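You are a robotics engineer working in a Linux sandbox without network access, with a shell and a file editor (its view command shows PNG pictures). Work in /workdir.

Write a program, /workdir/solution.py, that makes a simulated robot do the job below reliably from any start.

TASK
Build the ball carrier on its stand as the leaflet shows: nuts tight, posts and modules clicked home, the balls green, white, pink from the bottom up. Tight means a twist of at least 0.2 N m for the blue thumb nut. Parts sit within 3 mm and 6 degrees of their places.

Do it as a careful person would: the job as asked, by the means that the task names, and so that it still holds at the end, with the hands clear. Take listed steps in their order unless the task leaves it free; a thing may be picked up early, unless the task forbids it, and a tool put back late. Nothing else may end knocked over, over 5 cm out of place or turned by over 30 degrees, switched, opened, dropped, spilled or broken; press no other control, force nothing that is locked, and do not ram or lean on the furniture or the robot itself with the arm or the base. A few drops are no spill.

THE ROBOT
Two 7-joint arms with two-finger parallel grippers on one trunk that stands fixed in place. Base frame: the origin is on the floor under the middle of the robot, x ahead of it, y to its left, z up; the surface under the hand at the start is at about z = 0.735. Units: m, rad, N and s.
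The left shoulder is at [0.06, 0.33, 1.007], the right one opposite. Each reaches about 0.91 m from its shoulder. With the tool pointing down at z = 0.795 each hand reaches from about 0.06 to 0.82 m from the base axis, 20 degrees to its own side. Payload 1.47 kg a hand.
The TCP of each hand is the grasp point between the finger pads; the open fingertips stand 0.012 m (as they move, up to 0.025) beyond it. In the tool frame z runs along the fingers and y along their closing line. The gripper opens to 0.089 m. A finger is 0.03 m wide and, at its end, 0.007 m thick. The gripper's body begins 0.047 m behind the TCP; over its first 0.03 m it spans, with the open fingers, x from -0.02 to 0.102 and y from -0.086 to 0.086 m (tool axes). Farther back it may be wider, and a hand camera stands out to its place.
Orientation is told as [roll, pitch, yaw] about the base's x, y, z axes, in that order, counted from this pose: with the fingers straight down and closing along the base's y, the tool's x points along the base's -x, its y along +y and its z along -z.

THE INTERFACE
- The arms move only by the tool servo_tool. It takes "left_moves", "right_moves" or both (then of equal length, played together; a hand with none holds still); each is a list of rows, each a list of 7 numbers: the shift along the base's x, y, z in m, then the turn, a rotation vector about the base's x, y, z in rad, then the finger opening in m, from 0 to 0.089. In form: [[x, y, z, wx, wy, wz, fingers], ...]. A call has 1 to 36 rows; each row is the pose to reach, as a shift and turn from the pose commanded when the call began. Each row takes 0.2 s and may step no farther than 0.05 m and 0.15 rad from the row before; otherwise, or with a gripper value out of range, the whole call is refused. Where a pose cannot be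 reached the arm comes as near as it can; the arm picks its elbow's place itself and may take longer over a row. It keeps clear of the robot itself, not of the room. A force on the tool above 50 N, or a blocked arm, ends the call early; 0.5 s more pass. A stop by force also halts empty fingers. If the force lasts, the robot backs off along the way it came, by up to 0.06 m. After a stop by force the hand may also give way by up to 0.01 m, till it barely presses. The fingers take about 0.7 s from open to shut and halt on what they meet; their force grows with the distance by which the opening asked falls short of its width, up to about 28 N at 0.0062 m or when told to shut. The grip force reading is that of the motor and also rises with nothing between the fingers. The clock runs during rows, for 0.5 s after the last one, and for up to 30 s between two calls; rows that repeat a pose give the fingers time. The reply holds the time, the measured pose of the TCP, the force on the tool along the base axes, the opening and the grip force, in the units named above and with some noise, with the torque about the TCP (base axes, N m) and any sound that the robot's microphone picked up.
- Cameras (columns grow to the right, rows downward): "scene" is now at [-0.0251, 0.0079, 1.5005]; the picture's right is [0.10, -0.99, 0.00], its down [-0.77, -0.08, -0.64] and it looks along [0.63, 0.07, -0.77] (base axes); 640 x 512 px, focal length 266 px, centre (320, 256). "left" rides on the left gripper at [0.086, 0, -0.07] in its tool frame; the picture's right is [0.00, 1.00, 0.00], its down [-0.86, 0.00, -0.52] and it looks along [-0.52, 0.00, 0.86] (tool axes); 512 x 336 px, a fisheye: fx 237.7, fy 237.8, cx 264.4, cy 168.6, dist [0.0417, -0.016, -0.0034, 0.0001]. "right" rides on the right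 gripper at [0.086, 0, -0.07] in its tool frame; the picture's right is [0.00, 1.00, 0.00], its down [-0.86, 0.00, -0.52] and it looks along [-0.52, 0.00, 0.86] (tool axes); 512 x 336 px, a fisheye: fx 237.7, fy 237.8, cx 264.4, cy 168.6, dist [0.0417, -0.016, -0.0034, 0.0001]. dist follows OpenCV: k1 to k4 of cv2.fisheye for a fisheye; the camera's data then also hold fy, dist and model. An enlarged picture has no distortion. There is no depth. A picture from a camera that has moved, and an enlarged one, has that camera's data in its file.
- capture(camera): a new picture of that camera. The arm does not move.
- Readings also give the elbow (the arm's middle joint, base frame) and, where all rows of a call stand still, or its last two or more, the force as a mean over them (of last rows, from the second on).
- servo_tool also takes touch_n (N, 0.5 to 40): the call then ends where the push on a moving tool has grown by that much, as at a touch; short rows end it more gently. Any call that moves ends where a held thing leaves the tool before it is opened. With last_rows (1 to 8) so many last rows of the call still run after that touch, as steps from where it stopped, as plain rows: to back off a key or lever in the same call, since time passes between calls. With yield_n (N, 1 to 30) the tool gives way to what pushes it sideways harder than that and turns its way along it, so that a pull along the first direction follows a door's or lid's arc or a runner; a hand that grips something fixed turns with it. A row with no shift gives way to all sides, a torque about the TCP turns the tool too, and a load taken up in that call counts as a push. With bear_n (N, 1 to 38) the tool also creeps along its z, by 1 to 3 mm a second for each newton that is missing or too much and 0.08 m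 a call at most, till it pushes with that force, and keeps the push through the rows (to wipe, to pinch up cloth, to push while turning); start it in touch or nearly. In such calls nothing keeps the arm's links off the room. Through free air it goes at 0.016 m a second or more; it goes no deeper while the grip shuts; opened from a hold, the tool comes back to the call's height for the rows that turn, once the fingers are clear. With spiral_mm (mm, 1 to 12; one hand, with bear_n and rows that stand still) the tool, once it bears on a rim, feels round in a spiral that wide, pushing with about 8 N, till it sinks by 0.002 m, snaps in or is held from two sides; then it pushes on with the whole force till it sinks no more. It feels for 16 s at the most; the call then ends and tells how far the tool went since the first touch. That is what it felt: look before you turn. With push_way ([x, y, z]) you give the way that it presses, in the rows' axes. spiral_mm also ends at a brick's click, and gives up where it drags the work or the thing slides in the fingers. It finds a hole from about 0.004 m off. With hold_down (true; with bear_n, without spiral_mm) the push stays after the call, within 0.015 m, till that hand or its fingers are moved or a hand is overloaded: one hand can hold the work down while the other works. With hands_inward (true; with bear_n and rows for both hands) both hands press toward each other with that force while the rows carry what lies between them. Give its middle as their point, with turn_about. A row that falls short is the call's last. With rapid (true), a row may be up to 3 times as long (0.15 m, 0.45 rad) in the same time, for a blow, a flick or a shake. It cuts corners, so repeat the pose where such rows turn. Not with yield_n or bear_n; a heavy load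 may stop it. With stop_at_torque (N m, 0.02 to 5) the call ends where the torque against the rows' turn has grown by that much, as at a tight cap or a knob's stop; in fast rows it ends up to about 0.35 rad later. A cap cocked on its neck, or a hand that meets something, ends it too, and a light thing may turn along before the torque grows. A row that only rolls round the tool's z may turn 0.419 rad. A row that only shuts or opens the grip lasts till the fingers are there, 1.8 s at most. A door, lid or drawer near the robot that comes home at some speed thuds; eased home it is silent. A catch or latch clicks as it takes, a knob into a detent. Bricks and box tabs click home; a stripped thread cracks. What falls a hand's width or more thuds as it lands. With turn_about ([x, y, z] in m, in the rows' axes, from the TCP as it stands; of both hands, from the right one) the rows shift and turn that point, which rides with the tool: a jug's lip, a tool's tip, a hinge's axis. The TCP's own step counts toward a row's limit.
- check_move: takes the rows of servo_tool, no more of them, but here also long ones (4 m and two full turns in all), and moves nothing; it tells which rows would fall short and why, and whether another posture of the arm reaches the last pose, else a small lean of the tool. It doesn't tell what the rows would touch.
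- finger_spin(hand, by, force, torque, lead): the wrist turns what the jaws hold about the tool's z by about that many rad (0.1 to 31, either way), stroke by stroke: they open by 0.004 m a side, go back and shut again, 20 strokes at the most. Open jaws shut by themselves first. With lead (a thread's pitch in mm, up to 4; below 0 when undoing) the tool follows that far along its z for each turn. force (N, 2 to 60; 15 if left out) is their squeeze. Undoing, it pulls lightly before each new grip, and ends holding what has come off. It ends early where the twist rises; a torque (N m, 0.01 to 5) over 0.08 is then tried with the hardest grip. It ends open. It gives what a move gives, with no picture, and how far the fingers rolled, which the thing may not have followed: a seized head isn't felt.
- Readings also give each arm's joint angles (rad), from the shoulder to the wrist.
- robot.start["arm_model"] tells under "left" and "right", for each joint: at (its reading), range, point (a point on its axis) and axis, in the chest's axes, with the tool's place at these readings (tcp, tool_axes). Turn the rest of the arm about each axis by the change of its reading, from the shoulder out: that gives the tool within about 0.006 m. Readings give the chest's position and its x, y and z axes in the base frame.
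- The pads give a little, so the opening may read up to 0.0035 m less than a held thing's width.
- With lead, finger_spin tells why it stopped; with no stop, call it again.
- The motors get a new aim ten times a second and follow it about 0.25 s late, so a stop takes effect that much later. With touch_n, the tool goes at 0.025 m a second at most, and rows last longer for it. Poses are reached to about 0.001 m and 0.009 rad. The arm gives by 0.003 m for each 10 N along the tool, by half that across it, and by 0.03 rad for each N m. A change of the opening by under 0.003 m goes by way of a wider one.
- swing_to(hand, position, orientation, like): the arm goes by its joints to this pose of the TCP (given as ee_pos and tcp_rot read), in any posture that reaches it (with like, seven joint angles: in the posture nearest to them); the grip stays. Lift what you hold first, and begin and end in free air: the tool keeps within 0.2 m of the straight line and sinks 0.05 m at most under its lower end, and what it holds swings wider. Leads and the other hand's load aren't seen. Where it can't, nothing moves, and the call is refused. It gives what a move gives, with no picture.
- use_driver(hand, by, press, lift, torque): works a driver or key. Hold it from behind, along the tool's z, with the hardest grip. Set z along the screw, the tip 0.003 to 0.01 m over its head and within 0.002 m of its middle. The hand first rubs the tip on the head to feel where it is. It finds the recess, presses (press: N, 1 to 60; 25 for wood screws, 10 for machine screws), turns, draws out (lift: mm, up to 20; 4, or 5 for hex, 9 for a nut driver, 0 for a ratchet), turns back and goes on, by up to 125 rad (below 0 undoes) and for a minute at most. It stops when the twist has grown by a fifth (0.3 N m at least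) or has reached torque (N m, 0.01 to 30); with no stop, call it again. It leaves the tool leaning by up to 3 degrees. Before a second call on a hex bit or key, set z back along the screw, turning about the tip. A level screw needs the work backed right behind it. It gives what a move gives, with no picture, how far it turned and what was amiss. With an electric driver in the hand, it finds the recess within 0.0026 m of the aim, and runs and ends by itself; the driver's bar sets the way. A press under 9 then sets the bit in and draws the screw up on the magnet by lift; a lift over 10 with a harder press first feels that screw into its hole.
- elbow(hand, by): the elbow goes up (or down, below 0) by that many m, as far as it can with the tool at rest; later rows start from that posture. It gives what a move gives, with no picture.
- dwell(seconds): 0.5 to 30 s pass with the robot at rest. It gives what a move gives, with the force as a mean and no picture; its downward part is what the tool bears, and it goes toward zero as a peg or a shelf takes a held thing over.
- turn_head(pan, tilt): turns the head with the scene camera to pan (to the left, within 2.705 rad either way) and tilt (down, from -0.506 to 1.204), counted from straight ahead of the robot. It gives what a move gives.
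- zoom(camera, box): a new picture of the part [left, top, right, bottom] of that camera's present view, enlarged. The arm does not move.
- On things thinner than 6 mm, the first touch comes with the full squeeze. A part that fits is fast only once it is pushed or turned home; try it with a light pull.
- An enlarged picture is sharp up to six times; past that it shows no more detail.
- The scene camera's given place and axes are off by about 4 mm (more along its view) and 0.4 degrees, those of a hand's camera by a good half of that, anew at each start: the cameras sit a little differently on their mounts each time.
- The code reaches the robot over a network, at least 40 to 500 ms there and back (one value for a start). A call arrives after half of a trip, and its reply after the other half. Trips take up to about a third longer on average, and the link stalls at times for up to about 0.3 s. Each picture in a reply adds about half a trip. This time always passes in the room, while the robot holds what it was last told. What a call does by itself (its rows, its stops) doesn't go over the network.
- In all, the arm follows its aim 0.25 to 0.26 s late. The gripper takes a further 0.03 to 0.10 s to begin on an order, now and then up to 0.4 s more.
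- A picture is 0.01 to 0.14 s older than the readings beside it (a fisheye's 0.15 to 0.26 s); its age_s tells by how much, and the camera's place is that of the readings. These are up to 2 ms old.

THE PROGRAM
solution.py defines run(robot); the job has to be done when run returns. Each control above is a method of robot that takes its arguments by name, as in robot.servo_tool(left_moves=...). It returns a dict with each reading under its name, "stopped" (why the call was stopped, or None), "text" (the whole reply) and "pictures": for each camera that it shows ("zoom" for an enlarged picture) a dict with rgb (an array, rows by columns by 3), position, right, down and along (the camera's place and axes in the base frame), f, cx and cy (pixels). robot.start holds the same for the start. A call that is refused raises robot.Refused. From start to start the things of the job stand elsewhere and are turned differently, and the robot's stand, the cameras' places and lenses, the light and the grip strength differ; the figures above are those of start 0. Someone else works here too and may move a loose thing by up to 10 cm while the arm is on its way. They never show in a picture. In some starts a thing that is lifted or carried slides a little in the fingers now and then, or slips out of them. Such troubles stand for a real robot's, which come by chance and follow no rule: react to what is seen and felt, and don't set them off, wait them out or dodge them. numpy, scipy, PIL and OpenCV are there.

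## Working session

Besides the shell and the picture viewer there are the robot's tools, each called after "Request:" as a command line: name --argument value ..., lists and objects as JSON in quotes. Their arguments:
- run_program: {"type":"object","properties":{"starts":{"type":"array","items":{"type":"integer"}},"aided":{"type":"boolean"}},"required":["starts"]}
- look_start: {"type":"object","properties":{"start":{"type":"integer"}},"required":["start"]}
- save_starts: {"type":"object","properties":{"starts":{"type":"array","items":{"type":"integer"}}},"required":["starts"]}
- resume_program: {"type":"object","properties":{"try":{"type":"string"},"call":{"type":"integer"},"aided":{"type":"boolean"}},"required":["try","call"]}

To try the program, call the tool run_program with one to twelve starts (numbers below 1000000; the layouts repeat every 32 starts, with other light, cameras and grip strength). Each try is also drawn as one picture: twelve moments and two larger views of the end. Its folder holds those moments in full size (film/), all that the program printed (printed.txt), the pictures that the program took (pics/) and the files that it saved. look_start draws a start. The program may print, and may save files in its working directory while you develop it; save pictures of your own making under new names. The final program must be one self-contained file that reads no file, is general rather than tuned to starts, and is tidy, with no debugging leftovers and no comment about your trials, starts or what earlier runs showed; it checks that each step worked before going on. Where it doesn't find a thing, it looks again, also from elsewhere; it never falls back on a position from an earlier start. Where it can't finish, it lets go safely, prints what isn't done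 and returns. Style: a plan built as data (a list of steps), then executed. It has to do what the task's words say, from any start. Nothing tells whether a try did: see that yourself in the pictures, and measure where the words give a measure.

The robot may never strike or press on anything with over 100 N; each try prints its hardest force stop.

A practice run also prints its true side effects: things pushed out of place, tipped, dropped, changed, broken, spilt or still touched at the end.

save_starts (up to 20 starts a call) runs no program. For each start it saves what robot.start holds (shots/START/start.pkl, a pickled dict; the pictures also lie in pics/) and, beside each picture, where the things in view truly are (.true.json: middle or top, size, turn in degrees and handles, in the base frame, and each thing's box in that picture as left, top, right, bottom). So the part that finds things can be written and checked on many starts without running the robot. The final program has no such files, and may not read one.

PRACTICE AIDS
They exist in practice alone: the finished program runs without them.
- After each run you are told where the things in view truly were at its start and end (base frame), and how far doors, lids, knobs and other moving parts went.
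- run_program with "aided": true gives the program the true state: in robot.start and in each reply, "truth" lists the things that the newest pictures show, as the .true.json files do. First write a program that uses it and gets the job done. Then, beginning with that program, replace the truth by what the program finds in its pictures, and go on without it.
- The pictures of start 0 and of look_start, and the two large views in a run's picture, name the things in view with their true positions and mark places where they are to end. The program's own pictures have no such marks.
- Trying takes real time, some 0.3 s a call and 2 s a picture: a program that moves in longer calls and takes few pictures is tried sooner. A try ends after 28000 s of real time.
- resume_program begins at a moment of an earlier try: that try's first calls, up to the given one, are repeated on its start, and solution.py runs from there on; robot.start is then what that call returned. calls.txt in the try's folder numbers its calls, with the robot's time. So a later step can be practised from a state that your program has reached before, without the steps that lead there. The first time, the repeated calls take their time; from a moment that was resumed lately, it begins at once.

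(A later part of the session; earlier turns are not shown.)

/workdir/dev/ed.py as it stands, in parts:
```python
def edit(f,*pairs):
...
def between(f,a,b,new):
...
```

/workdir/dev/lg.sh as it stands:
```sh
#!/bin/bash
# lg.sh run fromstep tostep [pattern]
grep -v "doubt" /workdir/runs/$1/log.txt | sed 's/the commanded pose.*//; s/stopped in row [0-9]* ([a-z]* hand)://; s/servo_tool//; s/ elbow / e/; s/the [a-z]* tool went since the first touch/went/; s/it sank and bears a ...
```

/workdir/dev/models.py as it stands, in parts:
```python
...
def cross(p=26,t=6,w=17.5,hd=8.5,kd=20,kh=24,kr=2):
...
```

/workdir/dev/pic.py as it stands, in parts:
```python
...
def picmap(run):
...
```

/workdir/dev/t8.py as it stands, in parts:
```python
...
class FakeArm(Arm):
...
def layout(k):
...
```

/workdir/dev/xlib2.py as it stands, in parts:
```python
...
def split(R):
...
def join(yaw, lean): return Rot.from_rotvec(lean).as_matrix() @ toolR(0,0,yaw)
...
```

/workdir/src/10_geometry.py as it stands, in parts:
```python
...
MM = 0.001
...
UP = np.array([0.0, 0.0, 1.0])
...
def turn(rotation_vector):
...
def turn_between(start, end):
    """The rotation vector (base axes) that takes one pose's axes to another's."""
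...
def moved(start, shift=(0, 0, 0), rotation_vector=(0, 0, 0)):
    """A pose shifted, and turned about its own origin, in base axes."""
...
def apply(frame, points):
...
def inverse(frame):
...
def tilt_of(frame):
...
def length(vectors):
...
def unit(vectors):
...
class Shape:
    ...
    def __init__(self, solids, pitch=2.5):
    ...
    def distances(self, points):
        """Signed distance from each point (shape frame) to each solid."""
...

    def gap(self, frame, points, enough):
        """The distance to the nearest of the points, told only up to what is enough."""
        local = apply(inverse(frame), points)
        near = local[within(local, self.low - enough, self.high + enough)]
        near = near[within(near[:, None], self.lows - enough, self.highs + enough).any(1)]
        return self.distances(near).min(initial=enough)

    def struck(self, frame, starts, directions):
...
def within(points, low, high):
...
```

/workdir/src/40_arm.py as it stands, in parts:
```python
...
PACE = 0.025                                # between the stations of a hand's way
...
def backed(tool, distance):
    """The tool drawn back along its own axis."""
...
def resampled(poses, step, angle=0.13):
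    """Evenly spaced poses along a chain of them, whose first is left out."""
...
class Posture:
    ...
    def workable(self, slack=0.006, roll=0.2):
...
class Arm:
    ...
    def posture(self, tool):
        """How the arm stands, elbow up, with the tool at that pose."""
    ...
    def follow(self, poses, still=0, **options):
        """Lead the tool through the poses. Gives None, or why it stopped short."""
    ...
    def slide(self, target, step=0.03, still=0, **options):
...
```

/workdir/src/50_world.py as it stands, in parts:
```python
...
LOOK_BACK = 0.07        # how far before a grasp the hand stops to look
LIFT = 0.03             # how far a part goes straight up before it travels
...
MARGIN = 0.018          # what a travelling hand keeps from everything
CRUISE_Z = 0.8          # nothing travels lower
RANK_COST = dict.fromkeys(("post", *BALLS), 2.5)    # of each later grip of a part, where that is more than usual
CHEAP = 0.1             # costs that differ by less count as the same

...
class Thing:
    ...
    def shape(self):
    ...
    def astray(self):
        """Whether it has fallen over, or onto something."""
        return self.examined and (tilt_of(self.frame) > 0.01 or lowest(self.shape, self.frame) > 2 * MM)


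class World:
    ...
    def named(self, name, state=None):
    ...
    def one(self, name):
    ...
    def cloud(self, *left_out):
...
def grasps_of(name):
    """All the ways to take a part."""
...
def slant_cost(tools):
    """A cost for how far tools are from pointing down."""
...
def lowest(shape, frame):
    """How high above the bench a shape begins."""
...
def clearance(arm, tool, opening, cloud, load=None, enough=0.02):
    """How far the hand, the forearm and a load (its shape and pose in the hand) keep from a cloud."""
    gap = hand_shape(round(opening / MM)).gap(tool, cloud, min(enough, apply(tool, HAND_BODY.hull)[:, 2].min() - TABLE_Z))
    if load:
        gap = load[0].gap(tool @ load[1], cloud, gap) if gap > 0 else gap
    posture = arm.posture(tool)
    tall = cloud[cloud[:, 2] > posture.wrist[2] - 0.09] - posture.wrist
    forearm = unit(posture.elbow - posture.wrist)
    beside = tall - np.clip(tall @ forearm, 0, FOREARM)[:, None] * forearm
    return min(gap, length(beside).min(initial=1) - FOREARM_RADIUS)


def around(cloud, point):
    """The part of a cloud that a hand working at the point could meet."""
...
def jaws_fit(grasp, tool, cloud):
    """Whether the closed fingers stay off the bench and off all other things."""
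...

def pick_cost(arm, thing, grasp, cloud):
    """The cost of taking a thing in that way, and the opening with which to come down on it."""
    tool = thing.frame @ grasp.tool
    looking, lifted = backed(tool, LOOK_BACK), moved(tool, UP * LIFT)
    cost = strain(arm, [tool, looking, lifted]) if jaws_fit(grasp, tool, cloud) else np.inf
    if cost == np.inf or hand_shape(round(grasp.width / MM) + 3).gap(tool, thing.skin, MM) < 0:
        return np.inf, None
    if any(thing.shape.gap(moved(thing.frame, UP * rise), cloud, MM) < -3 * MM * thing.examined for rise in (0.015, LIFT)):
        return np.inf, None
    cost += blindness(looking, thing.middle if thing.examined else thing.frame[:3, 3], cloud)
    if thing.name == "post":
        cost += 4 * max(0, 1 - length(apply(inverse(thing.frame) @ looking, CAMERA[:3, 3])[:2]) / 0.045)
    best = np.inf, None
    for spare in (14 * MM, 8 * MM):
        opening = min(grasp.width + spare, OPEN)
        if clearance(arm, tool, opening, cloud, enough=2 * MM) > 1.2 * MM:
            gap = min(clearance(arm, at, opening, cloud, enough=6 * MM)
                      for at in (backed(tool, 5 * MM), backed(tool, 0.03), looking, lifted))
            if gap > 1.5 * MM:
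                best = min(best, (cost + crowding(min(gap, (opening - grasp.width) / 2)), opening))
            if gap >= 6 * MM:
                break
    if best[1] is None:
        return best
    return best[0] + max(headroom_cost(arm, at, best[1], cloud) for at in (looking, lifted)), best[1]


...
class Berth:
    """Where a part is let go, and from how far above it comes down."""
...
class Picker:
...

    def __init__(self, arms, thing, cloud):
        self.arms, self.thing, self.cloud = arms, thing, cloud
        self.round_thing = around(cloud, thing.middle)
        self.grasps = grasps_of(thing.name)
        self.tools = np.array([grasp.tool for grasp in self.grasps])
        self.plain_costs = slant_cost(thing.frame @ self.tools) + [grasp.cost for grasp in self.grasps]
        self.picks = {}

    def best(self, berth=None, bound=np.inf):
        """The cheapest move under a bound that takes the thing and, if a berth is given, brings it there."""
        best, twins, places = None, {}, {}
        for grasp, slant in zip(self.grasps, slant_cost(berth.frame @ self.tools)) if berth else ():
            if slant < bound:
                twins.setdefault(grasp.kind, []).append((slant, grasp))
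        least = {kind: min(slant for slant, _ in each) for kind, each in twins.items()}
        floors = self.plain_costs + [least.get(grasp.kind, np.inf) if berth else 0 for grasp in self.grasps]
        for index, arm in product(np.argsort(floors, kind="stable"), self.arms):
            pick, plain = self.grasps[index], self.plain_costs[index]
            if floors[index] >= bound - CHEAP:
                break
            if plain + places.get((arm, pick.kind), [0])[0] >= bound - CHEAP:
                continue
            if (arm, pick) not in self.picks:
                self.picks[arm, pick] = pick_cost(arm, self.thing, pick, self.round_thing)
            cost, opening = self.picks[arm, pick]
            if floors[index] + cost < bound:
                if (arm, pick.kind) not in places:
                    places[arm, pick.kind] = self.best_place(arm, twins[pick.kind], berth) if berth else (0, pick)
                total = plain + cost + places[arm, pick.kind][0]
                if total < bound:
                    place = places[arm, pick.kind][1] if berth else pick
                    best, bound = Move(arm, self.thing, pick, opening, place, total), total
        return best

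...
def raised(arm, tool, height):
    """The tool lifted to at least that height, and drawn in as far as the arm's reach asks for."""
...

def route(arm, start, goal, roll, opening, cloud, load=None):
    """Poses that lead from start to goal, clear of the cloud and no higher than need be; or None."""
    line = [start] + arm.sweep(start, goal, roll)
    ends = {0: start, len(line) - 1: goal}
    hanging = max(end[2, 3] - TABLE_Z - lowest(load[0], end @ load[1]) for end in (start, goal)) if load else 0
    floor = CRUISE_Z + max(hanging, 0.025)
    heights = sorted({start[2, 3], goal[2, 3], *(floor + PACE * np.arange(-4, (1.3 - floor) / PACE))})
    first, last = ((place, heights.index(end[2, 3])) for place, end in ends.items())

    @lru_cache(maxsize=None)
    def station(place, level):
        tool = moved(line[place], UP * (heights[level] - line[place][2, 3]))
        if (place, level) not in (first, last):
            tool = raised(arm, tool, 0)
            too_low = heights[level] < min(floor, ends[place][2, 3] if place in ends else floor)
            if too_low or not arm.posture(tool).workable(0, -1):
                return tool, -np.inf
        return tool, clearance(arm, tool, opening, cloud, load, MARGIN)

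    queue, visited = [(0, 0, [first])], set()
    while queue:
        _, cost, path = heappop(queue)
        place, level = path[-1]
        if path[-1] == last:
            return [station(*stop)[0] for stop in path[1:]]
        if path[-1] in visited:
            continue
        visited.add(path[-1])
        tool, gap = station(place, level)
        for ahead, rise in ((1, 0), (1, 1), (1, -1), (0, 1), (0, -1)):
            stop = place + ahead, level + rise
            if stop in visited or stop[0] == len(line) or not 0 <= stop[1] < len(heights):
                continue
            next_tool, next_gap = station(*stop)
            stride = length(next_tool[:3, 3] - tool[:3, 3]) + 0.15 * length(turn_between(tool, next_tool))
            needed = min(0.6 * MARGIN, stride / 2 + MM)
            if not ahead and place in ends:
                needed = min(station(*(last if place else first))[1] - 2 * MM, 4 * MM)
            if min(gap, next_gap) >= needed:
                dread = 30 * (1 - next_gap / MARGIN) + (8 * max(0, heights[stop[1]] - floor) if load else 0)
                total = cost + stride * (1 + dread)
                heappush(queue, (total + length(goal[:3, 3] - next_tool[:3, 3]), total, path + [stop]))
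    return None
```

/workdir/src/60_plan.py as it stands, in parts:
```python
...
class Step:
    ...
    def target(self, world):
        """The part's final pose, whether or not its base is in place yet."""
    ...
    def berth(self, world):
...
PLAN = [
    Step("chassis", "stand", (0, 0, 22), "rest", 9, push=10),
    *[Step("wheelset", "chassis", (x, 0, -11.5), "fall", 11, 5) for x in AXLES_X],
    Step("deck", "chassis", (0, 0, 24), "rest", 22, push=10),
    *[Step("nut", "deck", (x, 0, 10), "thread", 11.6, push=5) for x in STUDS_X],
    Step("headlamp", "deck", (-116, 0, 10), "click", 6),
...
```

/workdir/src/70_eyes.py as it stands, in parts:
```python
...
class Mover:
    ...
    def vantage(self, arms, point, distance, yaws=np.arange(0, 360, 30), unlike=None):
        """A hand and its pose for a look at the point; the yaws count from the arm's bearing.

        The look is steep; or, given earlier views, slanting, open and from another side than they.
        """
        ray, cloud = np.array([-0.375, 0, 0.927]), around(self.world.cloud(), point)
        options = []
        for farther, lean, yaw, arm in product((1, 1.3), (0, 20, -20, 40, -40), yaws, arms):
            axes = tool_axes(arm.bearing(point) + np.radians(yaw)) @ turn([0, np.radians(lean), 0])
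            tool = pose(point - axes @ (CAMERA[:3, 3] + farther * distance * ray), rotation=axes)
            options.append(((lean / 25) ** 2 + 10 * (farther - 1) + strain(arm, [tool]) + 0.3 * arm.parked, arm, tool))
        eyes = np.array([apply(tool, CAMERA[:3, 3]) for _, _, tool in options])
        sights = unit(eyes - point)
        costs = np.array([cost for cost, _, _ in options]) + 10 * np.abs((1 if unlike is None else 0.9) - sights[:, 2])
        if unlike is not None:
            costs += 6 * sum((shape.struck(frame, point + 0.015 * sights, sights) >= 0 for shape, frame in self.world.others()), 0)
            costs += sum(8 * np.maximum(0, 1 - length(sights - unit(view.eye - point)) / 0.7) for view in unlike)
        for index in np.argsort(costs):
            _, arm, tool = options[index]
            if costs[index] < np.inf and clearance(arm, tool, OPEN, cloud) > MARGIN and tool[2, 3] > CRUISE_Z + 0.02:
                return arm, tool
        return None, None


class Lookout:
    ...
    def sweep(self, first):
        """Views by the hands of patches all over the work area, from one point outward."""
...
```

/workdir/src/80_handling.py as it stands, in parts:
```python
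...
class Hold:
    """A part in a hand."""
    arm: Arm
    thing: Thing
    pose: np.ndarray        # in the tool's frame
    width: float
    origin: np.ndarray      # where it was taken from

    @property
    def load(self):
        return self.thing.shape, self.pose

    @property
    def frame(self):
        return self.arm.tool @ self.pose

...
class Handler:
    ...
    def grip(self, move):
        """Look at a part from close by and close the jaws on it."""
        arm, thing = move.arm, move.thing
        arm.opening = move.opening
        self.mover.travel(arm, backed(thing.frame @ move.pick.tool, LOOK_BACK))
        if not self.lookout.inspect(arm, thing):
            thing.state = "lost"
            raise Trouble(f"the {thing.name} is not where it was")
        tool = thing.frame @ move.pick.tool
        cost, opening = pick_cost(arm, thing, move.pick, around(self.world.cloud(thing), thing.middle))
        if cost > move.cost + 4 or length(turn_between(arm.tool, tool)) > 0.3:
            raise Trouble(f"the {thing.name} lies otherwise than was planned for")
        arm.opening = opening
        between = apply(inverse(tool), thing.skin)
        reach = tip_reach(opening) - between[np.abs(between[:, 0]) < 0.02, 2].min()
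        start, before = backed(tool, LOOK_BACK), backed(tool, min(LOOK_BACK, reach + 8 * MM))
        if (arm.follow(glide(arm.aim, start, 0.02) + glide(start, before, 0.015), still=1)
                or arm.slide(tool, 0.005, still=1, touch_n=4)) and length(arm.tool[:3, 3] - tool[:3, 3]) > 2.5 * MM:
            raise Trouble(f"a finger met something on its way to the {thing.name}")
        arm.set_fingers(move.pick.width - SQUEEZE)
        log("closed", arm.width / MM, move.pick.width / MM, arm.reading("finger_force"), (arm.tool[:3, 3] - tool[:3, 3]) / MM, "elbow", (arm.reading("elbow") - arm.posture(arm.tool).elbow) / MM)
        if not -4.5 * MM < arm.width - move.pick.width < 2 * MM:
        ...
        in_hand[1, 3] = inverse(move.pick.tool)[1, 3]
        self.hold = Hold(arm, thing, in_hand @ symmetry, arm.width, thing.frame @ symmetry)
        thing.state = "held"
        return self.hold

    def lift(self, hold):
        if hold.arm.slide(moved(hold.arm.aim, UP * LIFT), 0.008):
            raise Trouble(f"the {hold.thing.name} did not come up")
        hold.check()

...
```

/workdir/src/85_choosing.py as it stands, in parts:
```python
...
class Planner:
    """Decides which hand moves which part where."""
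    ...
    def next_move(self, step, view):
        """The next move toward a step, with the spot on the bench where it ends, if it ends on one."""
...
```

```bash
cd /workdir; python dev/pic.py 020_start6 3 0.55 229 238 247 020_start4:231 020_start15:191 020_start33:174; cat dev/dl.py; grep -n "inspect headlamp" runs/020_start*/log.txt | cut -c1-150
```

```text
exec(open('/workdir/dev/rv.py').read())
def drops(run='019'):
    for f in sorted(glob.glob('/workdir/runs/%s_*/drops.pkl'%run)):
        for i,r in enumerate(pickle.load(open(f,'rb'))):
            name=r['name']; key={'green ball':'green','white ball':'white','pink ball':'pink','headlamp':'lamp'}.get(name,name)
            c=sorted([t for t in r['truth'] if key in t['name']],key=lambda t:length(np.array(t['centre'])[:2]-r['at'][:2]))
            r['true']=c[0] if c else None; r['id']='%s.%d'%(f.split('start')[1][:2],i); yield r
def mkview(s):
    v=View(s['picture'],s['mount'],s['bench'])
    if s['tool'] is not None: v.jaws=[(jaws_shape(89),s['tool']),(PALM,s['tool'])]
    return v
import time
def log(*a): pass
runs/020_start10/log.txt:111:230 t769 inspect headlamp 0.84 [549.2 -272.0 0.0 y19.1] [547.5 -270.2 -0.0 y18.7]
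runs/020_start15/log.txt:127:265 t881 inspect headlamp 0.93 [439.9 -263.0 -0.0 y23.6] [440.8 -261.9 -0.0 y23.6]
runs/020_start18/log.txt:94:182 t674 inspect headlamp 0.81 [615.2 45.6 -0.0 y-148.8] [613.9 45.7 -0.0 y-152.2]
runs/020_start19/log.txt:110:224 t773 inspect headlamp 0.90 [449.9 -317.8 -0.0 y-128.7] [451.0 -317.1 -0.0 y-126.1]
runs/020_start2/log.txt:128:283 t914 inspect headlamp 0.86 [742.4 -323.6 -0.0 y-172.3] [739.8 -322.1 -0.0 y-175.0]
runs/020_start33/log.txt:118:225 t1042 inspect headlamp 0.88 [552.9 -241.8 -0.0 y67.0] [553.3 -240.4 -0.0 y66.8]
runs/020_start4/log.txt:109:231 t856 inspect headlamp 0.92 [415.1 -89.6 -0.0 y-113.8] [415.1 -89.6 -0.0 y69.5]
runs/020_start4/log.txt:112:240 t877 inspect headlamp 0.89 [415.0 -89.3 -0.0 y-113.3] [415.1 -89.6 -0.0 y-113.8]
runs/020_start41/log.txt:100:212 t702 inspect headlamp 0.92 [448.6 -281.6 -0.0 y179.7] [448.7 -282.0 -0.0 y-179.3]
runs/020_start6/log.txt:22:82 t181 inspect headlamp 0.86 [740.0 1.7 -0.0 y-57.2] [739.7 1.8 -0.0 y-57.3]
runs/020_start6/log.txt:107:229 t719 inspect headlamp 0.78 [777.0 60.3 -0.0 y120.7] [774.5 62.5 -0.0 y-59.7]
runs/020_start6/log.txt:110:238 t735 inspect headlamp 0.82 [775.4 61.7 -0.0 y-59.7] [777.0 60.3 -0.0 y120.7]
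runs/020_start6/log.txt:113:247 t752 inspect headlamp 0.87 [776.7 60.0 -0.0 y-59.5] [775.4 61.7 -0.0 y-59.7]
runs/020_start8/log.txt:122:261 t1028 inspect headlamp 0.83 [297.9 53.5 -0.0 y78.8] [297.2 53.4 -0.0 y81.8]
```

View /tmp/m.png

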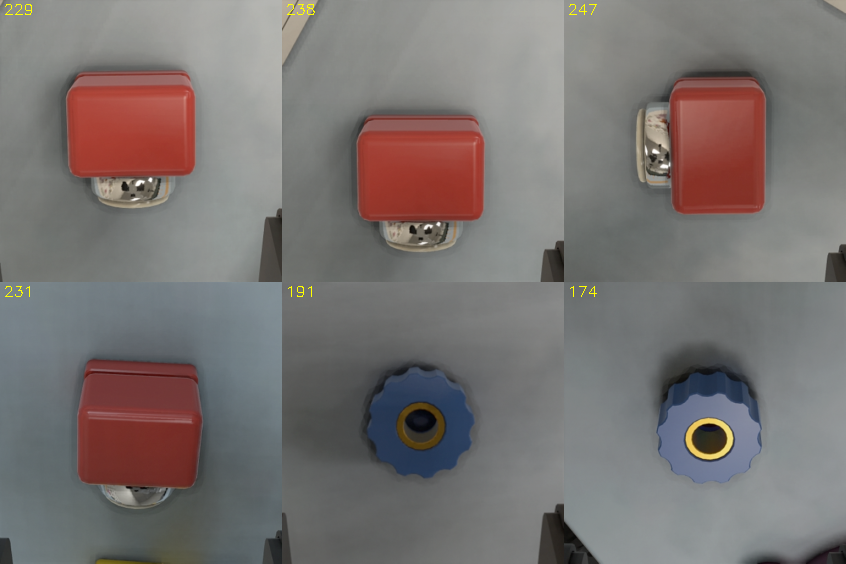

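```bash
cd /workdir; dev/lg.sh 020_start2 0 30 "STEP|MOVE|TROUBLE|found|moved|examine|thud" | sed 's/np.float64//g' | sed -n '20,110p' | cut -c1-170
```

```text
224 t504 examine nut (662.23 78.58 750.00) 3 0.75 [676.8 78.5 1.6 y0.1 t1.3,-0.9] exam002
224 t504 found nut [676.8 78.3 0.0 y55.7] False
224 t504 MOVE nut left 0 0.01 [676.8 78.3 0.0 y55.7] to None (0, 0, 0, 0, (0.0), (5.8))
247 t695 === STEP 5 nut real 869
251 t700 MOVE nut right 0 0.05 [371.8 61.2 -0.0 y0.0] to None (0, 0, 0, 0, (0.0), (5.8))
276 t900 === STEP 6 headlamp real 1066
280 t906 MOVE headlamp right 20 3.92 [739.8 -322.1 -0.0 y-175.0] to None (0, 0, 0, 20, (7.04), (12.0))
298 t946 === STEP 7 motor real 1118
302 t953 MOVE motor right 0 0.03 [488.2 -326.6 -0.0 y-99.4] to None (0, 270, 0, 0, (0.0), (10.0))
310 t973    >  heard: thud, thud /  the held thing left the tool heard: thud, thud
310 t973 TROUBLE  the held thing left the tool; 
327 t1011 examine motor (418.07 -209.71 750.00) 3 0.63 [428.4 -193.2 12.0 y100.7 t86.7,10.6] exam003
327 t1011 found motor [428.5 -192.9 12.2 y100.8 t89.3,11.4] True
327 t1011 MOVE pink ball left 0 0.00 [374.5 -254.1 -0.0 y-0.1] to [411.9 58.3 -0.0 y0.0] (0,)
332 t1042 TROUBLE the pink ball is not where it was
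346 t1073 examine pink ball (374.49 -254.07 750.00) 3 0.00 None exam004
363 t1107 TROUBLE the pink ball is nowhere to be seen
377 t1137 examine pink ball (374.49 -254.07 750.00) 3 0.00 None exam005
394 t1171 TROUBLE the pink ball is nowhere to be seen
408 t1201 examine pink ball (374.49 -254.07 750.00) 3 0.00 None exam006
425 t1234 TROUBLE the pink ball is nowhere to be seen
439 t1263 examine pink ball (374.49 -254.07 750.00) 3 0.00 None exam007
456 t1297 TROUBLE the pink ball is nowhere to be seen
470 t1327 examine pink ball (374.49 -254.07 750.00) 3 0.00 None exam008
487 t1360 TROUBLE the pink ball is nowhere to be seen
501 t1390 examine pink ball (374.49 -254.07 750.00) 3 0.00 None exam009
518 t1425 TROUBLE the pink ball is nowhere to be seen
532 t1456 examine pink ball (374.49 -254.07 750.00) 3 0.00 None exam010
549 t1489 TROUBLE the pink ball is nowhere to be seen
551 t1492 === STEP 8 battery real 1669
555 t1496 MOVE motor right 50 24.26 [428.5 -192.9 12.2 y100.8 t89.3,11.4] to [431.9 91.5 -0.0 y180.0] (5, 180, 0, -40, 9, 6)
582 t1559 examine motor (426.90 87.40 750.00) 3 0.61 [431.0 92.8 0.5 y-179.2 t0.4,1.0] exam011
582 t1559 found motor [431.3 92.7 0.0 y-179.1] False
582 t1559 MOVE battery left 0 0.00 [360.5 -32.3 -0.0 y14.8] to None (0, 0, 0, 0, (0.0), (10.0))
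602 t1616 === STEP 9 receiver real 1803
606 t1623 MOVE receiver right 0 0.00 [471.8 -258.8 -0.0 y90.0] to None (0, 0, 0, 0, (0.0), (9.0))
609 t1633 TROUBLE the receiver lies otherwise than was planned for
615 t1643 MOVE receiver right 0 0.00 [472.5 -268.4 -0.0 y128.7] to None (0, 0, 0, 0, (0.0), (9.0))
622 t1658 TROUBLE the receiver has left the hand
635 t1687 examine receiver (447.49 -253.84 750.00) 3 0.88 [460.7 -259.3 1.2 y133.1 t0.9,0.9] exam012
635 t1687 found receiver [461.0 -259.5 0.0 y133.3] False
635 t1687 MOVE receiver right 0 0.00 [461.0 -259.5 0.0 y133.3] to None (0, 0, 0, 0, (0.0), (9.0))
651 t1727 === STEP 10 post real 1899
655 t1733 MOVE post left 10 1.14 [632.1 -121.5 15.0 y89.9] to None (0, 0, 0, 10, (0.0), (20.0))
673 t1768 === STEP 11 post real 1932
677 t1774 MOVE post right 10 0.78 [632.0 -167.5 15.0 y89.9] to None (0, 0, 0, 10, (0.0), (20.0))
694 t1807 === STEP 12 post real 1967
698 t1812 MOVE post right 10 0.78 [632.0 -213.5 15.0 y89.9] to None (0, 0, 0, 10, (0.0), (20.0))
706 t1833 TROUBLE  the held thing left the tool; 
720 t1864 examine post (588.69 -47.91 750.00) 3 0.93 [609.9 -124.0 8.6 y114.9 t-57.0,-32.0] exam013
727 t1903 examine post (571.07 -59.60 778.12) 3 0.94 [610.0 -124.2 9.2 y115.8 t-56.9,-32.3] exam014
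727 t1903 found post [610.0 -124.2 9.2 y-58.9 t-56.0,-33.8] True
727 t1903 MOVE post right -10 0.79 [631.9 -259.5 15.0 y89.9] to None (0, 0, 0, -10, (-0.0), (20.0))
753 t1976 === STEP 13 post real 2140
757 t1981 MOVE motor left 0 0.00 [431.3 92.7 0.0 y-179.1] to [425.2 78.3 -0.0 y90.0] (0, 90, 0, 0, (0.0), (10.0))
784 t2069 examine motor (415.13 78.58 750.00) 3 0.62 [427.6 78.5 0.1 y89.6 t1.9,-0.2] exam015
784 t2069 found motor [427.5 77.8 -0.0 y89.6] False
784 t2069 MOVE motor left 0 0.00 [427.5 77.8 -0.0 y89.6] to [425.2 78.3 -0.0 y90.0] (0, 90, 0, 0, (0.0), (10.0))
813 t2152 examine motor (185.68 528.66 750.00) 3 0.00 None exam016
822 t2187 examine motor (385.71 78.58 750.00) 3 0.75 [425.6 77.8 0.1 y89.6 t-1.3,0.1] exam017
822 t2187 found motor [425.6 78.2 0.0 y89.5] False
822 t2187 MOVE motor left 0 0.00 [425.6 78.2 0.0 y89.5] to [425.2 78.3 -0.0 y90.0] (0, 90, 0, 0, (0.0), (10.0))
848 t2262 examine motor (185.68 528.66 750.00) 3 0.00 None exam018
855 t2290 examine motor (232.74 493.36 750.00) 3 0.00 None exam019
863 t2321 examine motor (411.94 78.29 750.00) 3 0.73 [426.4 77.3 -0.0 y89.7 t-2.1,0.2] exam020
863 t2321 found motor [426.5 78.0 0.0 y89.6] False
863 t2321 MOVE motor left 0 0.00 [426.5 78.0 0.0 y89.6] to [425.2 78.3 -0.0 y90.0] (0, 90, 0, 0, (0.0), (10.0))
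881 t2378 MOVE motor left 0 0.00 [425.2 78.3 -0.0 y90.0] to [425.2 78.3 -0.0 y90.0] (0, 90, 0, 0, (0.0), (10.0))
900 t2436 MOVE motor left 0 0.00 [425.2 78.3 -0.0 y90.0] to [425.2 78.3 -0.0 y90.0] (0, 90, 0, 0, (0.0), (10.0))
909 t2478 TROUBLE the motor has left the hand
923 t2509 examine motor (391.60 63.87 750.00) 3 0.67 [407.4 66.4 0.2 y99.7 t1.9,-0.1] exam021
923 t2509 found motor [407.3 65.7 0.0 y99.7] False
923 t2509 TROUBLE no hand can bring the post
929 t2546 TROUBLE no hand can bring the post
931 t2546 TROUBLE no hand can bring the post
933 t2546 TROUBLE no hand can bring the post
935 t2546 TROUBLE no hand can bring the post
937 t2546 TROUBLE no hand can bring the post
939 t2546 TROUBLE no hand can bring the post
941 t2546 TROUBLE no hand can bring the post
```

```bash
cd /workdir; awk '$1>=298 && $1<=318' runs/020_start2/calls.txt | cut -c1-60 | tr '\n' ';'; awk '$1>=302 && $1<=314' runs/020_start2/arms.txt | cut -c1-120; grep -i "ball\|floor" runs/020_start2/printed.txt | head -5; dev/lg.sh 020_start2 7 8 | head -14; python - <<'E'
import sys; sys.path.insert(0,'/workdir/dev')
from pic import picmap
print([k for k in picmap('020_start2') if 296<k<320])
E
```

```text
298 949.4 s servo_tool;299 952.6 s swing_to;300 952.8 s zoom;301 953.1 s zoom;302 957.6 s swing_to;303 960.7 s servo_tool;304 960.8 s zoom;305 963.5 s servo_tool;306 965.6 s servo_tool;307 966.8 s servo_tool;308 968.3 s servo_tool;309 973.2 s servo_tool;310 974.2 s servo_tool;311 975.7 s servo_tool;312 977.8 s servo_tool;313 980.8 s swing_to;314 981.0 s zoom;315 981.2 s zoom;316 985.7 s swing_to;317 988.9 s servo_tool;318 989.1 s zoom;303 swing_to r [0.4914, -0.327, 1.1] [0.002, -0.003, 2.981] q [-0.003, -0.152, 0.01, 1.824, 0.0, 1.473, 0.168] e [0.0655
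304 servo_tool r [0.4907, -0.3277, 0.8436] [0.002, -0.003, 2.981] q [-0.003, 0.063, 0.01, 2.354, -0.002, 0.728, 0.169] e
306 servo_tool r [0.4926, -0.3286, 0.8015] [0.002, -0.004, 2.97] q [-0.005, 0.166, 0.009, 2.375, -0.003, 0.604, 0.176] e
307 servo_tool r [0.4929, -0.3278, 0.7721] [0.002, -0.004, 2.972] q [-0.003, 0.243, 0.009, 2.382, -0.005, 0.52, 0.18] e 
308 servo_tool r [0.493, -0.3277, 0.7723] [0.002, -0.002, 2.972] q [-0.003, 0.243, 0.009, 2.382, -0.007, 0.518, 0.182] e
309 servo_tool r [0.4933, -0.3273, 0.8027] [0.002, -0.004, 2.972] q [-0.003, 0.164, 0.009, 2.372, -0.003, 0.607, 0.18] e
310 servo_tool r [0.5428, -0.1216, 0.8881] [0.004, -0.002, 3.073] q [0.239, 0.274, 0.183, 1.936, -0.063, 0.942, 0.518] e
311 servo_tool r [0.5432, -0.1231, 0.8885] [0.004, -0.002, 3.072] q [0.237, 0.272, 0.182, 1.936, -0.063, 0.942, 0.52] e 
312 servo_tool r [0.5436, -0.1231, 0.9285] [0.003, -0.002, 3.07] q [0.236, 0.225, 0.185, 1.878, -0.049, 1.045, 0.51] e [
313 servo_tool r [0.5429, -0.1238, 1.1011] [0.003, 0.0, 3.072] q [0.241, 0.183, 0.188, 1.436, -0.037, 1.529, 0.499] e [0
314 swing_to r [0.2701, -0.5403, 1.1] [-0.002, 0.002, -2.606] q [-0.768, -0.604, -0.014, 2.199, -0.005, 1.546, -1.316] e
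skipped 7 the pink ball is nowhere to be seen
298 t946 === STEP 7 motor real 1118
302 t953 MOVE motor right 0 0.03 [488.2 -326.6 -0.0 y-99.4] to None (0, 270, 0, 0, np.float64(0.0), np.float64(10.0))
305 t961 inspect motor 0.78 [490.2 -326.8 -0.0 y-99.7] [488.2 -326.6 -0.0 y-99.4]
308 t967 closed 24.90 24.00 (28.20) (-0.17 -0.40 0.30) e(0.13 -0.39 -1.01)
310 t973    >  heard: thud, thud /  the held thing left the tool heard: thud, thud
310 t973 TROUBLE  the held thing left the tool; 
327 t1011 examine motor (418.07 -209.71 750.00) 3 0.63 [428.4 -193.2 12.0 y100.7 t86.7,10.6] exam003
327 t1011 found motor [428.5 -192.9 12.2 y100.8 t89.3,11.4] True
327 t1011 MOVE pink ball left 0 0.00 [374.5 -254.1 -0.0 y-0.1] to [411.9 58.3 -0.0 y0.0] (0,)
332 t1042 inspect pink ball 0 [374.5 -254.1 -0.0 y-0.1] [374.5 -254.1 -0.0 y-0.1]
332 t1042 TROUBLE the pink ball is not where it was
346 t1073 examine pink ball (374.49 -254.07 750.00) 3 0.00 None exam004
363 t1107 TROUBLE the pink ball is nowhere to be seen
377 t1137 examine pink ball (374.49 -254.07 750.00) 3 0.00 None exam005
[297, 300, 301, 304, 314, 315, 318]
```

```bash
cd /workdir; python dev/pic.py 020_start2 2 0.9 301 315
```

```text
(no output)
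```

View /tmp/m.png

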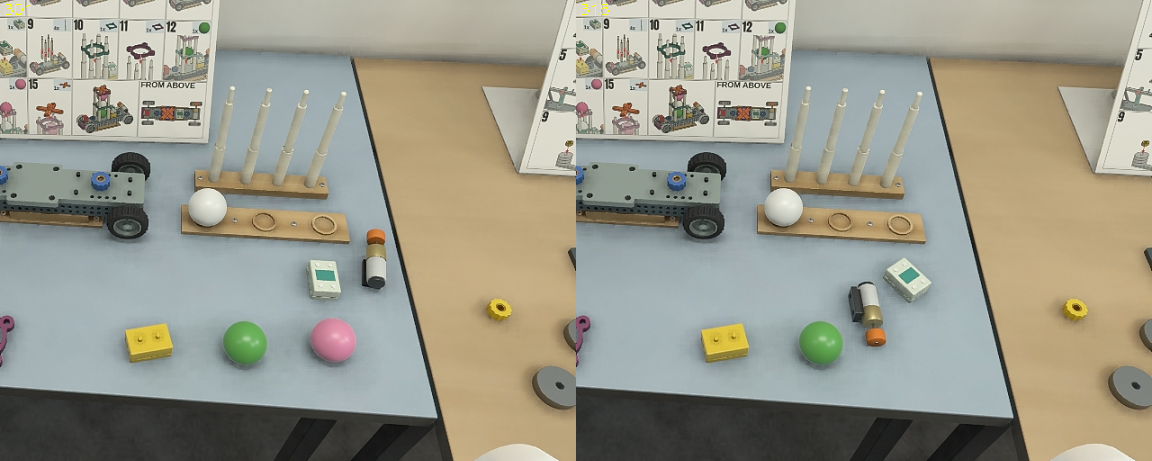

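```bash
cd /workdir; cp -r src /tmp/src_020; cat > /tmp/e1.py <<'E'
exec(open('/workdir/dev/ed.py').read())
edit('10_geometry.py',
('''    def gap(self, frame, points, enough):
        """The distance to the nearest of the points, told only up to what is enough."""
        local = apply(inverse(frame), points)
        near = local[within(local, self.low - enough, self.high + enough)]
        near = near[within(near[:, None], self.lows - enough, self.highs + enough).any(1)]
        return self.distances(near).min(initial=enough)
''','''    def gaps(self, frame, points, enough):
        """The distances to those of the points that may be nearer than what is enough."""
        local = apply(inverse(frame), points)
        close = local[within(local, self.low - enough, self.high + enough)]
        close = close[within(close[:, None], self.lows - enough, self.highs + enough).any(1)]
        return self.distances(close).min(1)

    def gap(self, frame, points, enough):
        """The distance to the nearest of the points, told only up to what is enough."""
        return self.gaps(frame, points, enough).min(initial=enough)
'''))
edit('50_world.py',
('''CRUISE_Z = 0.8          # nothing travels lower
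''','''SKIM = 0.003            # how high a part goes while it is drawn out from under another
CRUISE_Z = 0.825        # no empty hand travels lower
'''),
('return self.examined and (tilt_of(self.frame) > 0.01 or lowest(self.shape, self.frame) > 2 * MM)',
 'return self.examined and (tilt_of(self.frame) > 0.04 or lowest(self.shape, self.frame) > 2.5 * MM)'),
('''def pick_cost(arm, thing, grasp, cloud):
    """The cost of taking a thing in that way, and the opening with which to come down on it."""
    tool = thing.frame @ grasp.tool
    looking, lifted = backed(tool, LOOK_BACK), moved(tool, UP * LIFT)
''','''def way_out(thing, cloud):
    """The level shift that best frees a thing from what overhangs it, with a cost for that and for any rubbing."""
    def cost(shift):
        stations = [shift + UP * LIFT / 2, shift + UP * LIFT] + [shift * part + UP * SKIM for part in (0.5, 1) if shift.any()]
        rubbing = sum(np.maximum(0, -thing.shape.gaps(moved(thing.frame, at), cloud, 0)).sum() for at in stations)
        return 6 * np.tanh(rubbing / (0.02 if thing.examined else 0.004)) + shift.any() + 20 * length(shift)

    shifts = [np.zeros(3)]
    if cost(shifts[0]) > 1:
        shifts += [turn(UP * yaw)[:, 0] * far for far in (0.012, 0.025, 0.045) for yaw in np.arange(8) * np.pi / 4]
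    return min(((shift, cost(shift)) for shift in shifts), key=lambda way: way[1])


def pick_cost(arm, thing, grasp, cloud, shift):
    """The cost of taking a thing in that way and out by that shift, and the opening with which to come down on it."""
    tool = thing.frame @ grasp.tool
    looking, lifted = backed(tool, LOOK_BACK), moved(tool, shift + UP * LIFT)
'''),
('''    if any(thing.shape.gap(moved(thing.frame, UP * rise), cloud, MM) < -3 * MM * thing.examined for rise in (0.015, LIFT)):
        return np.inf, None
''','''    if shift.any() and not jaws_fit(grasp, moved(tool, shift + UP * SKIM), cloud):
        return np.inf, None
'''),
('''    def __init__(self, arms, thing, cloud):
        self.arms, self.thing, self.cloud = arms, thing, cloud
        self.round_thing = around(cloud, thing.middle)
        self.grasps = grasps_of(thing.name)
        self.tools = np.array([grasp.tool for grasp in self.grasps])
        self.plain_costs = slant_cost(thing.frame @ self.tools) + [grasp.cost for grasp in self.grasps]
''','''    def __init__(self, arms, thing, cloud):
        self.arms, self.thing, self.cloud = arms, thing, cloud
        self.round_thing = around(cloud, thing.middle)
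        self.grasps = grasps_of(thing.name)
        self.tools = np.array([grasp.tool for grasp in self.grasps])
        self.shift, freeing = way_out(thing, self.round_thing)
        self.plain_costs = freeing + slant_cost(thing.frame @ self.tools) + [grasp.cost for grasp in self.grasps]
'''),
('pick_cost(arm, self.thing, pick, self.round_thing)','pick_cost(arm, self.thing, pick, self.round_thing, self.shift)'),
)
between('50_world.py','def route(',None,'''def route(arm, start, goal, roll, opening, cloud, load=None):
    """Poses that lead from start to goal, clear of the cloud and no higher than need be; or None.

    A load goes round things rather than high over them, but never out beyond all of them.
    """
    line = [start] + arm.sweep(start, goal, roll)
    ends = {0: start, len(line) - 1: goal}
    floor = max(end[2, 3] + LIFT - lowest(load[0], end @ load[1]) for end in (start, goal)) if load else CRUISE_Z
    heights = sorted({start[2, 3], goal[2, 3], *(floor + PACE * np.arange(-4, (1.3 - floor) / PACE))})
    across, lanes = PACE * unit(np.cross(UP, goal[:3, 3] - start[:3, 3])), 6 if load else 0
    inmost = np.min([cloud.min(0) + 0.06, start[:3, 3], goal[:3, 3]], 0)[:2] - MM
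    first, last = ((place, 0, heights.index(end[2, 3])) for place, end in ends.items())

    @lru_cache(maxsize=None)
    def station(place, lane, level):
        tool = moved(line[place], across * lane + UP * (heights[level] - line[place][2, 3]))
        if (place, lane, level) not in (first, last):
            tool = raised(arm, tool, 0)
            too_low = heights[level] < min(floor, ends[place][2, 3] if place in ends and not lane else floor)
            if too_low or lane and any(tool[:2, 3] < inmost) or not arm.posture(tool).workable(0, -1):
                return tool, -np.inf
        return tool, clearance(arm, tool, opening, cloud, load, MARGIN)

    def exposure(level):
        return HEIGHT_COST * max(0, heights[level] - floor) if load else 0

    queue, visited = [(0, 0, [first], True)], set()
    while queue:
        _, cost, path, priced = heappop(queue)
        place, lane, level = stop = path[-1]
        if stop in visited:
            continue
        if not priced:
            (tool, gap), (last_tool, last_gap) = station(*stop), station(*path[-2])
            stride = length(tool[:3, 3] - last_tool[:3, 3]) + 0.15 * length(turn_between(tool, last_tool))
            needed = min(0.6 * MARGIN, stride / 2 + MM)
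            if place in ends and path[-2][:2] == stop[:2] == (place, 0):
                needed = min(station(*(last if place else first))[1] - 2 * MM, 4 * MM)
            if min(gap, last_gap) >= needed:
                cost += stride * (1 + 30 * (1 - gap / MARGIN) + exposure(level))
                heappush(queue, (cost + remaining(stop), cost, path, True))
            continue
        if stop == last:
            return [station(*each)[0] for each in path[1:]]
        visited.add(stop)
        for ahead, aside, rise in product((0, 1), (-1, 0, 1), (-1, 0, 1)):
            stop = place + ahead, lane + aside, level + rise
            if stop not in visited and stop[0] < len(line) and abs(stop[1]) <= lanes and 0 <= stop[2] < len(heights):
                heappush(queue, (cost + least(path[-1], stop) + remaining(stop), cost, path + [stop], False))
    return None
''')
E
echo
```

```text
(no output)
```

```bash
cd /workdir; python - <<'E'
s=open('/tmp/e1.py').read()
s=s[:s.index("between('50_world.py','def route('")]
exec(s)
edit('50_world.py',
('''        gap = load[0].gap(tool @ load[1], cloud, gap) if gap > 0 else gap
''','''        gap = min(gap, lowest(load[0], tool @ load[1]))
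        gap = load[0].gap(tool @ load[1], cloud, gap) if gap > 0 else gap
'''),
('''CHEAP = 0.1 ''','''HEIGHT_COST = 25        # how much longer a load's way counts for each metre that it could fall
CHEAP = 0.1 '''))
between('50_world.py','def route(',None,'''def route(arm, start, goal, roll, opening, cloud, load=None):
    """Poses that lead from start to goal, clear of the cloud and no higher than need be; or None.

    A load goes round things rather than high over them, but never out beyond all of them.
    """
    line = [start] + arm.sweep(start, goal, roll)
    ends = {0: start, len(line) - 1: goal}
    floor = max(end[2, 3] + LIFT - lowest(load[0], end @ load[1]) for end in (start, goal)) if load else CRUISE_Z
    heights = sorted({start[2, 3], goal[2, 3], *(floor + PACE * np.arange(-4, (1.3 - floor) / PACE))})
    across, lanes = PACE * unit(np.cross(UP, goal[:3, 3] - start[:3, 3])), 7 if load else 0
    inmost = np.min([cloud.min(0) + 0.06, start[:3, 3], goal[:3, 3]], 0)[:2] - MM
    first, last = ((place, 0, heights.index(end[2, 3])) for place, end in ends.items())
    turning = 0.15 * length(turn_between(*line[:2]))

    @lru_cache(maxsize=None)
    def point(place, lane, level):
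        return np.array([*line[place][:2, 3], heights[level]]) + across * lane

    @lru_cache(maxsize=None)
    def station(place, lane, level):
        tool = moved(line[place], point(place, lane, level) - line[place][:3, 3])
        if (place, lane, level) not in (first, last):
            tool = raised(arm, tool, 0)
            too_low = heights[level] < min(floor, ends[place][2, 3] if place in ends and not lane else floor)
            if too_low or lane and any(tool[:2, 3] < inmost) or not arm.posture(tool).workable(0, -1):
                return tool, -np.inf
        return tool, clearance(arm, tool, opening, cloud, load, MARGIN)

    def stride(one, other):
        return length(point(*one) - point(*other)) + turning * abs(one[0] - other[0])

    def exposure(stop):
        return HEIGHT_COST * max(0, heights[stop[2]] - floor) if load else 0

    def passable(one, other):
        needed = min(0.6 * MARGIN, stride(one, other) / 2 + MM)
        for end in (first, last):
            if one[:2] == other[:2] == end[:2]:
                needed = min(station(*end)[1] - 2 * MM, 4 * MM)
        return min(station(*one)[1], station(*other)[1]) >= needed

    queue, visited = [(0, 0, [first, first])], set()
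    while queue:
        _, cost, path = heappop(queue)
        stop = path[-1]
        if stop in visited or not passable(*path[-2:]):
            continue
        if stop == last:
            return [station(*each)[0] for each in path[2:]]
        visited.add(stop)
        dread = 30 * (1 - station(*stop)[1] / MARGIN) + exposure(stop)
        for ahead, aside, rise in product((0, 1), (-1, 0, 1), (-1, 0, 1)):
            place, lane, level = onward = stop[0] + ahead, stop[1] + aside, stop[2] + rise
            if onward not in visited and place < len(line) and abs(lane) <= lanes and 0 <= level < len(heights):
                total = cost + stride(stop, onward) * (1 + dread)
                climb = abs(exposure(last) ** 2 - exposure(onward) ** 2) / (2 * HEIGHT_COST)
                heappush(queue, (total + 1.4 * stride(onward, last) + climb, total, path + [onward]))
    return None
''')
edit('70_eyes.py',('tool[2, 3] > CRUISE_Z + 0.02','tool[2, 3] > CRUISE_Z'))
edit('80_handling.py',
('''    origin: np.ndarray      # where it was taken from
''','''    origin: np.ndarray      # where it stood free before it was lifted
'''),
('''        cost, opening = pick_cost(arm, thing, move.pick, around(self.world.cloud(thing), thing.middle))
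''','''        cloud = around(self.world.cloud(thing), thing.middle)
        shift = way_out(thing, cloud)[0]
        cost, opening = pick_cost(arm, thing, move.pick, cloud, shift)
'''),
('arm.width, thing.frame @ symmetry)','arm.width, moved(thing.frame, shift) @ symmetry)'),
('''        if hold.arm.slide(moved(hold.arm.aim, UP * LIFT), 0.008):
''','''        """Draw a part out from under what overhangs it, if anything does, and up."""
        arm, shift = hold.arm, (hold.origin - hold.frame)[:3, 3] * [1, 1, 0]
        way = [UP * SKIM, shift + UP * SKIM, shift + UP * LIFT] if length(shift) > 8 * MM else [UP * LIFT]
        if arm.follow(resampled([arm.aim] + [moved(arm.aim, each) for each in way], 0.008)):
'''))
E
cat > dev/t16.py <<'E'
# routes: time, length, peak height of load on the layouts
exec(open('/workdir/dev/t8.py').read().split("if __name__=='__main__'")[0])
arms=[FakeArm('left'),FakeArm('right')]
import sys
for k in map(int,sys.argv[1].split(',')):
    w,view=layout(k); out=[]; P=Planner(w,arms); paths=[]
    for st in PLAN:
        for tries in range(8):
            try: move,spot=P.next_move(st,view)
            except Trouble as e: out.append('%s:NONE'%st.part); move=None; break
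            th=move.thing; a=move.arm; berth=st.berth(w) if spot is None else Berth(spot)
            sh=way_out(th,w.cloud(th))[0]
            s=moved(th.frame@move.pick.tool,sh+UP*LIFT); g=moved(berth.frame@move.place.tool,UP*berth.hover); ld=(th.shape,inverse(move.place.tool))
            t0=time.time(); r=route(a,s,g,None,move.pick.width,w.cloud(th),ld); dt=time.time()-t0
            if r:
                r=resampled([s]+r,0.016); h=np.array([lowest(th.shape,t@ld[1]) for t in r])*1e3
                out.append('%s%s%s %.1fs n%d/%d h%d|%d'%('' if spot is None else '<',th.name[:5],'*' if sh.any() else '',dt,len(r),length((g-s)[:3,3])/0.016,h[:33].mean(),h.max()))
            else: out.append(th.name+' NOROUTE %.1fs'%dt)
            if spot is None: break
            th.frame=spot
        th=move.thing if move else w.named(st.part,'loose')[0]
        th.frame=st.target(w); th.state='built'
    print(k,'; '.join(out),flush=True)
E
(timeout 550 python dev/t16.py 2,12 > /tmp/a.txt 2>&1 &) ; timeout 550 python dev/t16.py 16,4; cat /tmp/a.txt
```

```text
16 <wheel 1.8s n35/29 h42|55; <deck 4.4s n46/36 h58|80; chass 0.2s n13/12 h44|55; wheel 2.1s n25/21 h38|74; wheel 1.6s n19/13 h44|77; deck 8.3s n48/29 h39|105; nut 4.3s n33/16 h41|81; nut 1.6s n24/19 h48|81; headl 4.3s n42/34 h37|105; motor 1.1s n20/11 h44|75; batte 5.6s n39/9 h65|105; recei 8.6s n28/15 h56|105; post 0.4s n23/17 h41|69; post 7.5s n28/17 h50|105; post 0.6s n31/23 h38|69; post 9.7s n35/23 h42|101; teal  11.2s n44/19 h65|255; purpl 9.8s n35/29 h112|255; green 28.6s n64/32 h30|255; white 15.1s n58/32 h30|255; pink  18.1s n54/27 h30|255; cross 8.5s n29/22 h141|255
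4 <wheel 0.7s n34/29 h37|55; <deck 0.8s n26/5 h43|55; chass 0.6s n26/18 h39|54; wheel 3.7s n37/27 h43|80; wheel 6.2s n33/28 h58|80; deck 6.7s n32/8 h77|104; nut 2.7s n18/6 h65|81; nut 1.9s n27/23 h45|81; headl 4.3s n46/26 h31|80; <motor 2.6s n42/24 h122|204; motor 0.7s n21/17 h43|76; batte 5.9s n36/15 h39|80; <pink  1.4s n26/17 h70|105; <recei 5.9s n34/20 h62|95; recei 3.4s n22/14 h55|104; post 0.5s n24/17 h42|70; post 6.7s n24/17 h58|101; post 0.9s n33/23 h40|70; post 8.0s n34/23 h43|101; teal  10.7s n39/19 h86|255; purpl 9.0s n37/20 h102|255; green 12.9s n39/29 h85|255; <white 1.4s n32/27 h39|55; white 18.7s n56/17 h30|255; pink  21.6s n59/20 h32|255; cross 13.0s n43/25 h61|255
2 <wheel 3.9s n30/17 h48|55; <nut 0.1s n22/17 h29|29; <recei 0.9s n27/20 h37|55; chass 0.2s n14/10 h41|53; wheel 2.1s n21/6 h45|80; wheel 1.7s n29/21 h43|80; deck 1.2s n21/13 h69|105; nut 9.0s n38/8 h64|81; nut 1.2s n16/12 h53|81; headl 4.2s n46/36 h67|129; motor 1.1s n28/21 h48|79; batte 7.2s n41/15 h33|79; recei 3.3s n35/22 h41|103; post 0.4s n22/17 h41|69; post 6.4s n24/17 h50|101; post 1.3s n31/23 h39|69; post 8.3s n35/23 h42|101; teal  12.2s n48/25 h42|255; purpl 15.9s n50/19 h47|255; green 15.5s n56/25 h30|255; white 13.0s n44/19 h53|255; pink  18.8s n54/29 h30|255; cross 9.6s n43/27 h67|255
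12 <nut 0.0s n13/12 h30|30; <nut 0.7s n21/16 h40|55; chass 0.2s n14/12 h42|53; wheel 2.4s n17/9 h49|80; wheel 1.6s n17/5 h70|80; deck* 1.2s n16/11 h93|104; nut 1.9s n18/13 h53|81; nut 2.8s n24/13 h46|81; headl 5.1s n44/31 h51|105; motor 1.3s n26/21 h59|78; batte 5.9s n36/17 h38|80; recei 2.1s n25/13 h70|104; post 0.3s n24/17 h42|70; post 5.5s n27/17 h49|101; post 0.9s n33/23 h40|70; post 6.4s n34/23 h44|101; teal  8.8s n22/18 h175|255; purpl 18.2s n46/22 h49|255; green 10.8s n40/29 h77|255; white 10.6s n53/32 h31|255; pink  14.7s n56/25 h31|255; cross 15.2s n49/27 h50|255
```

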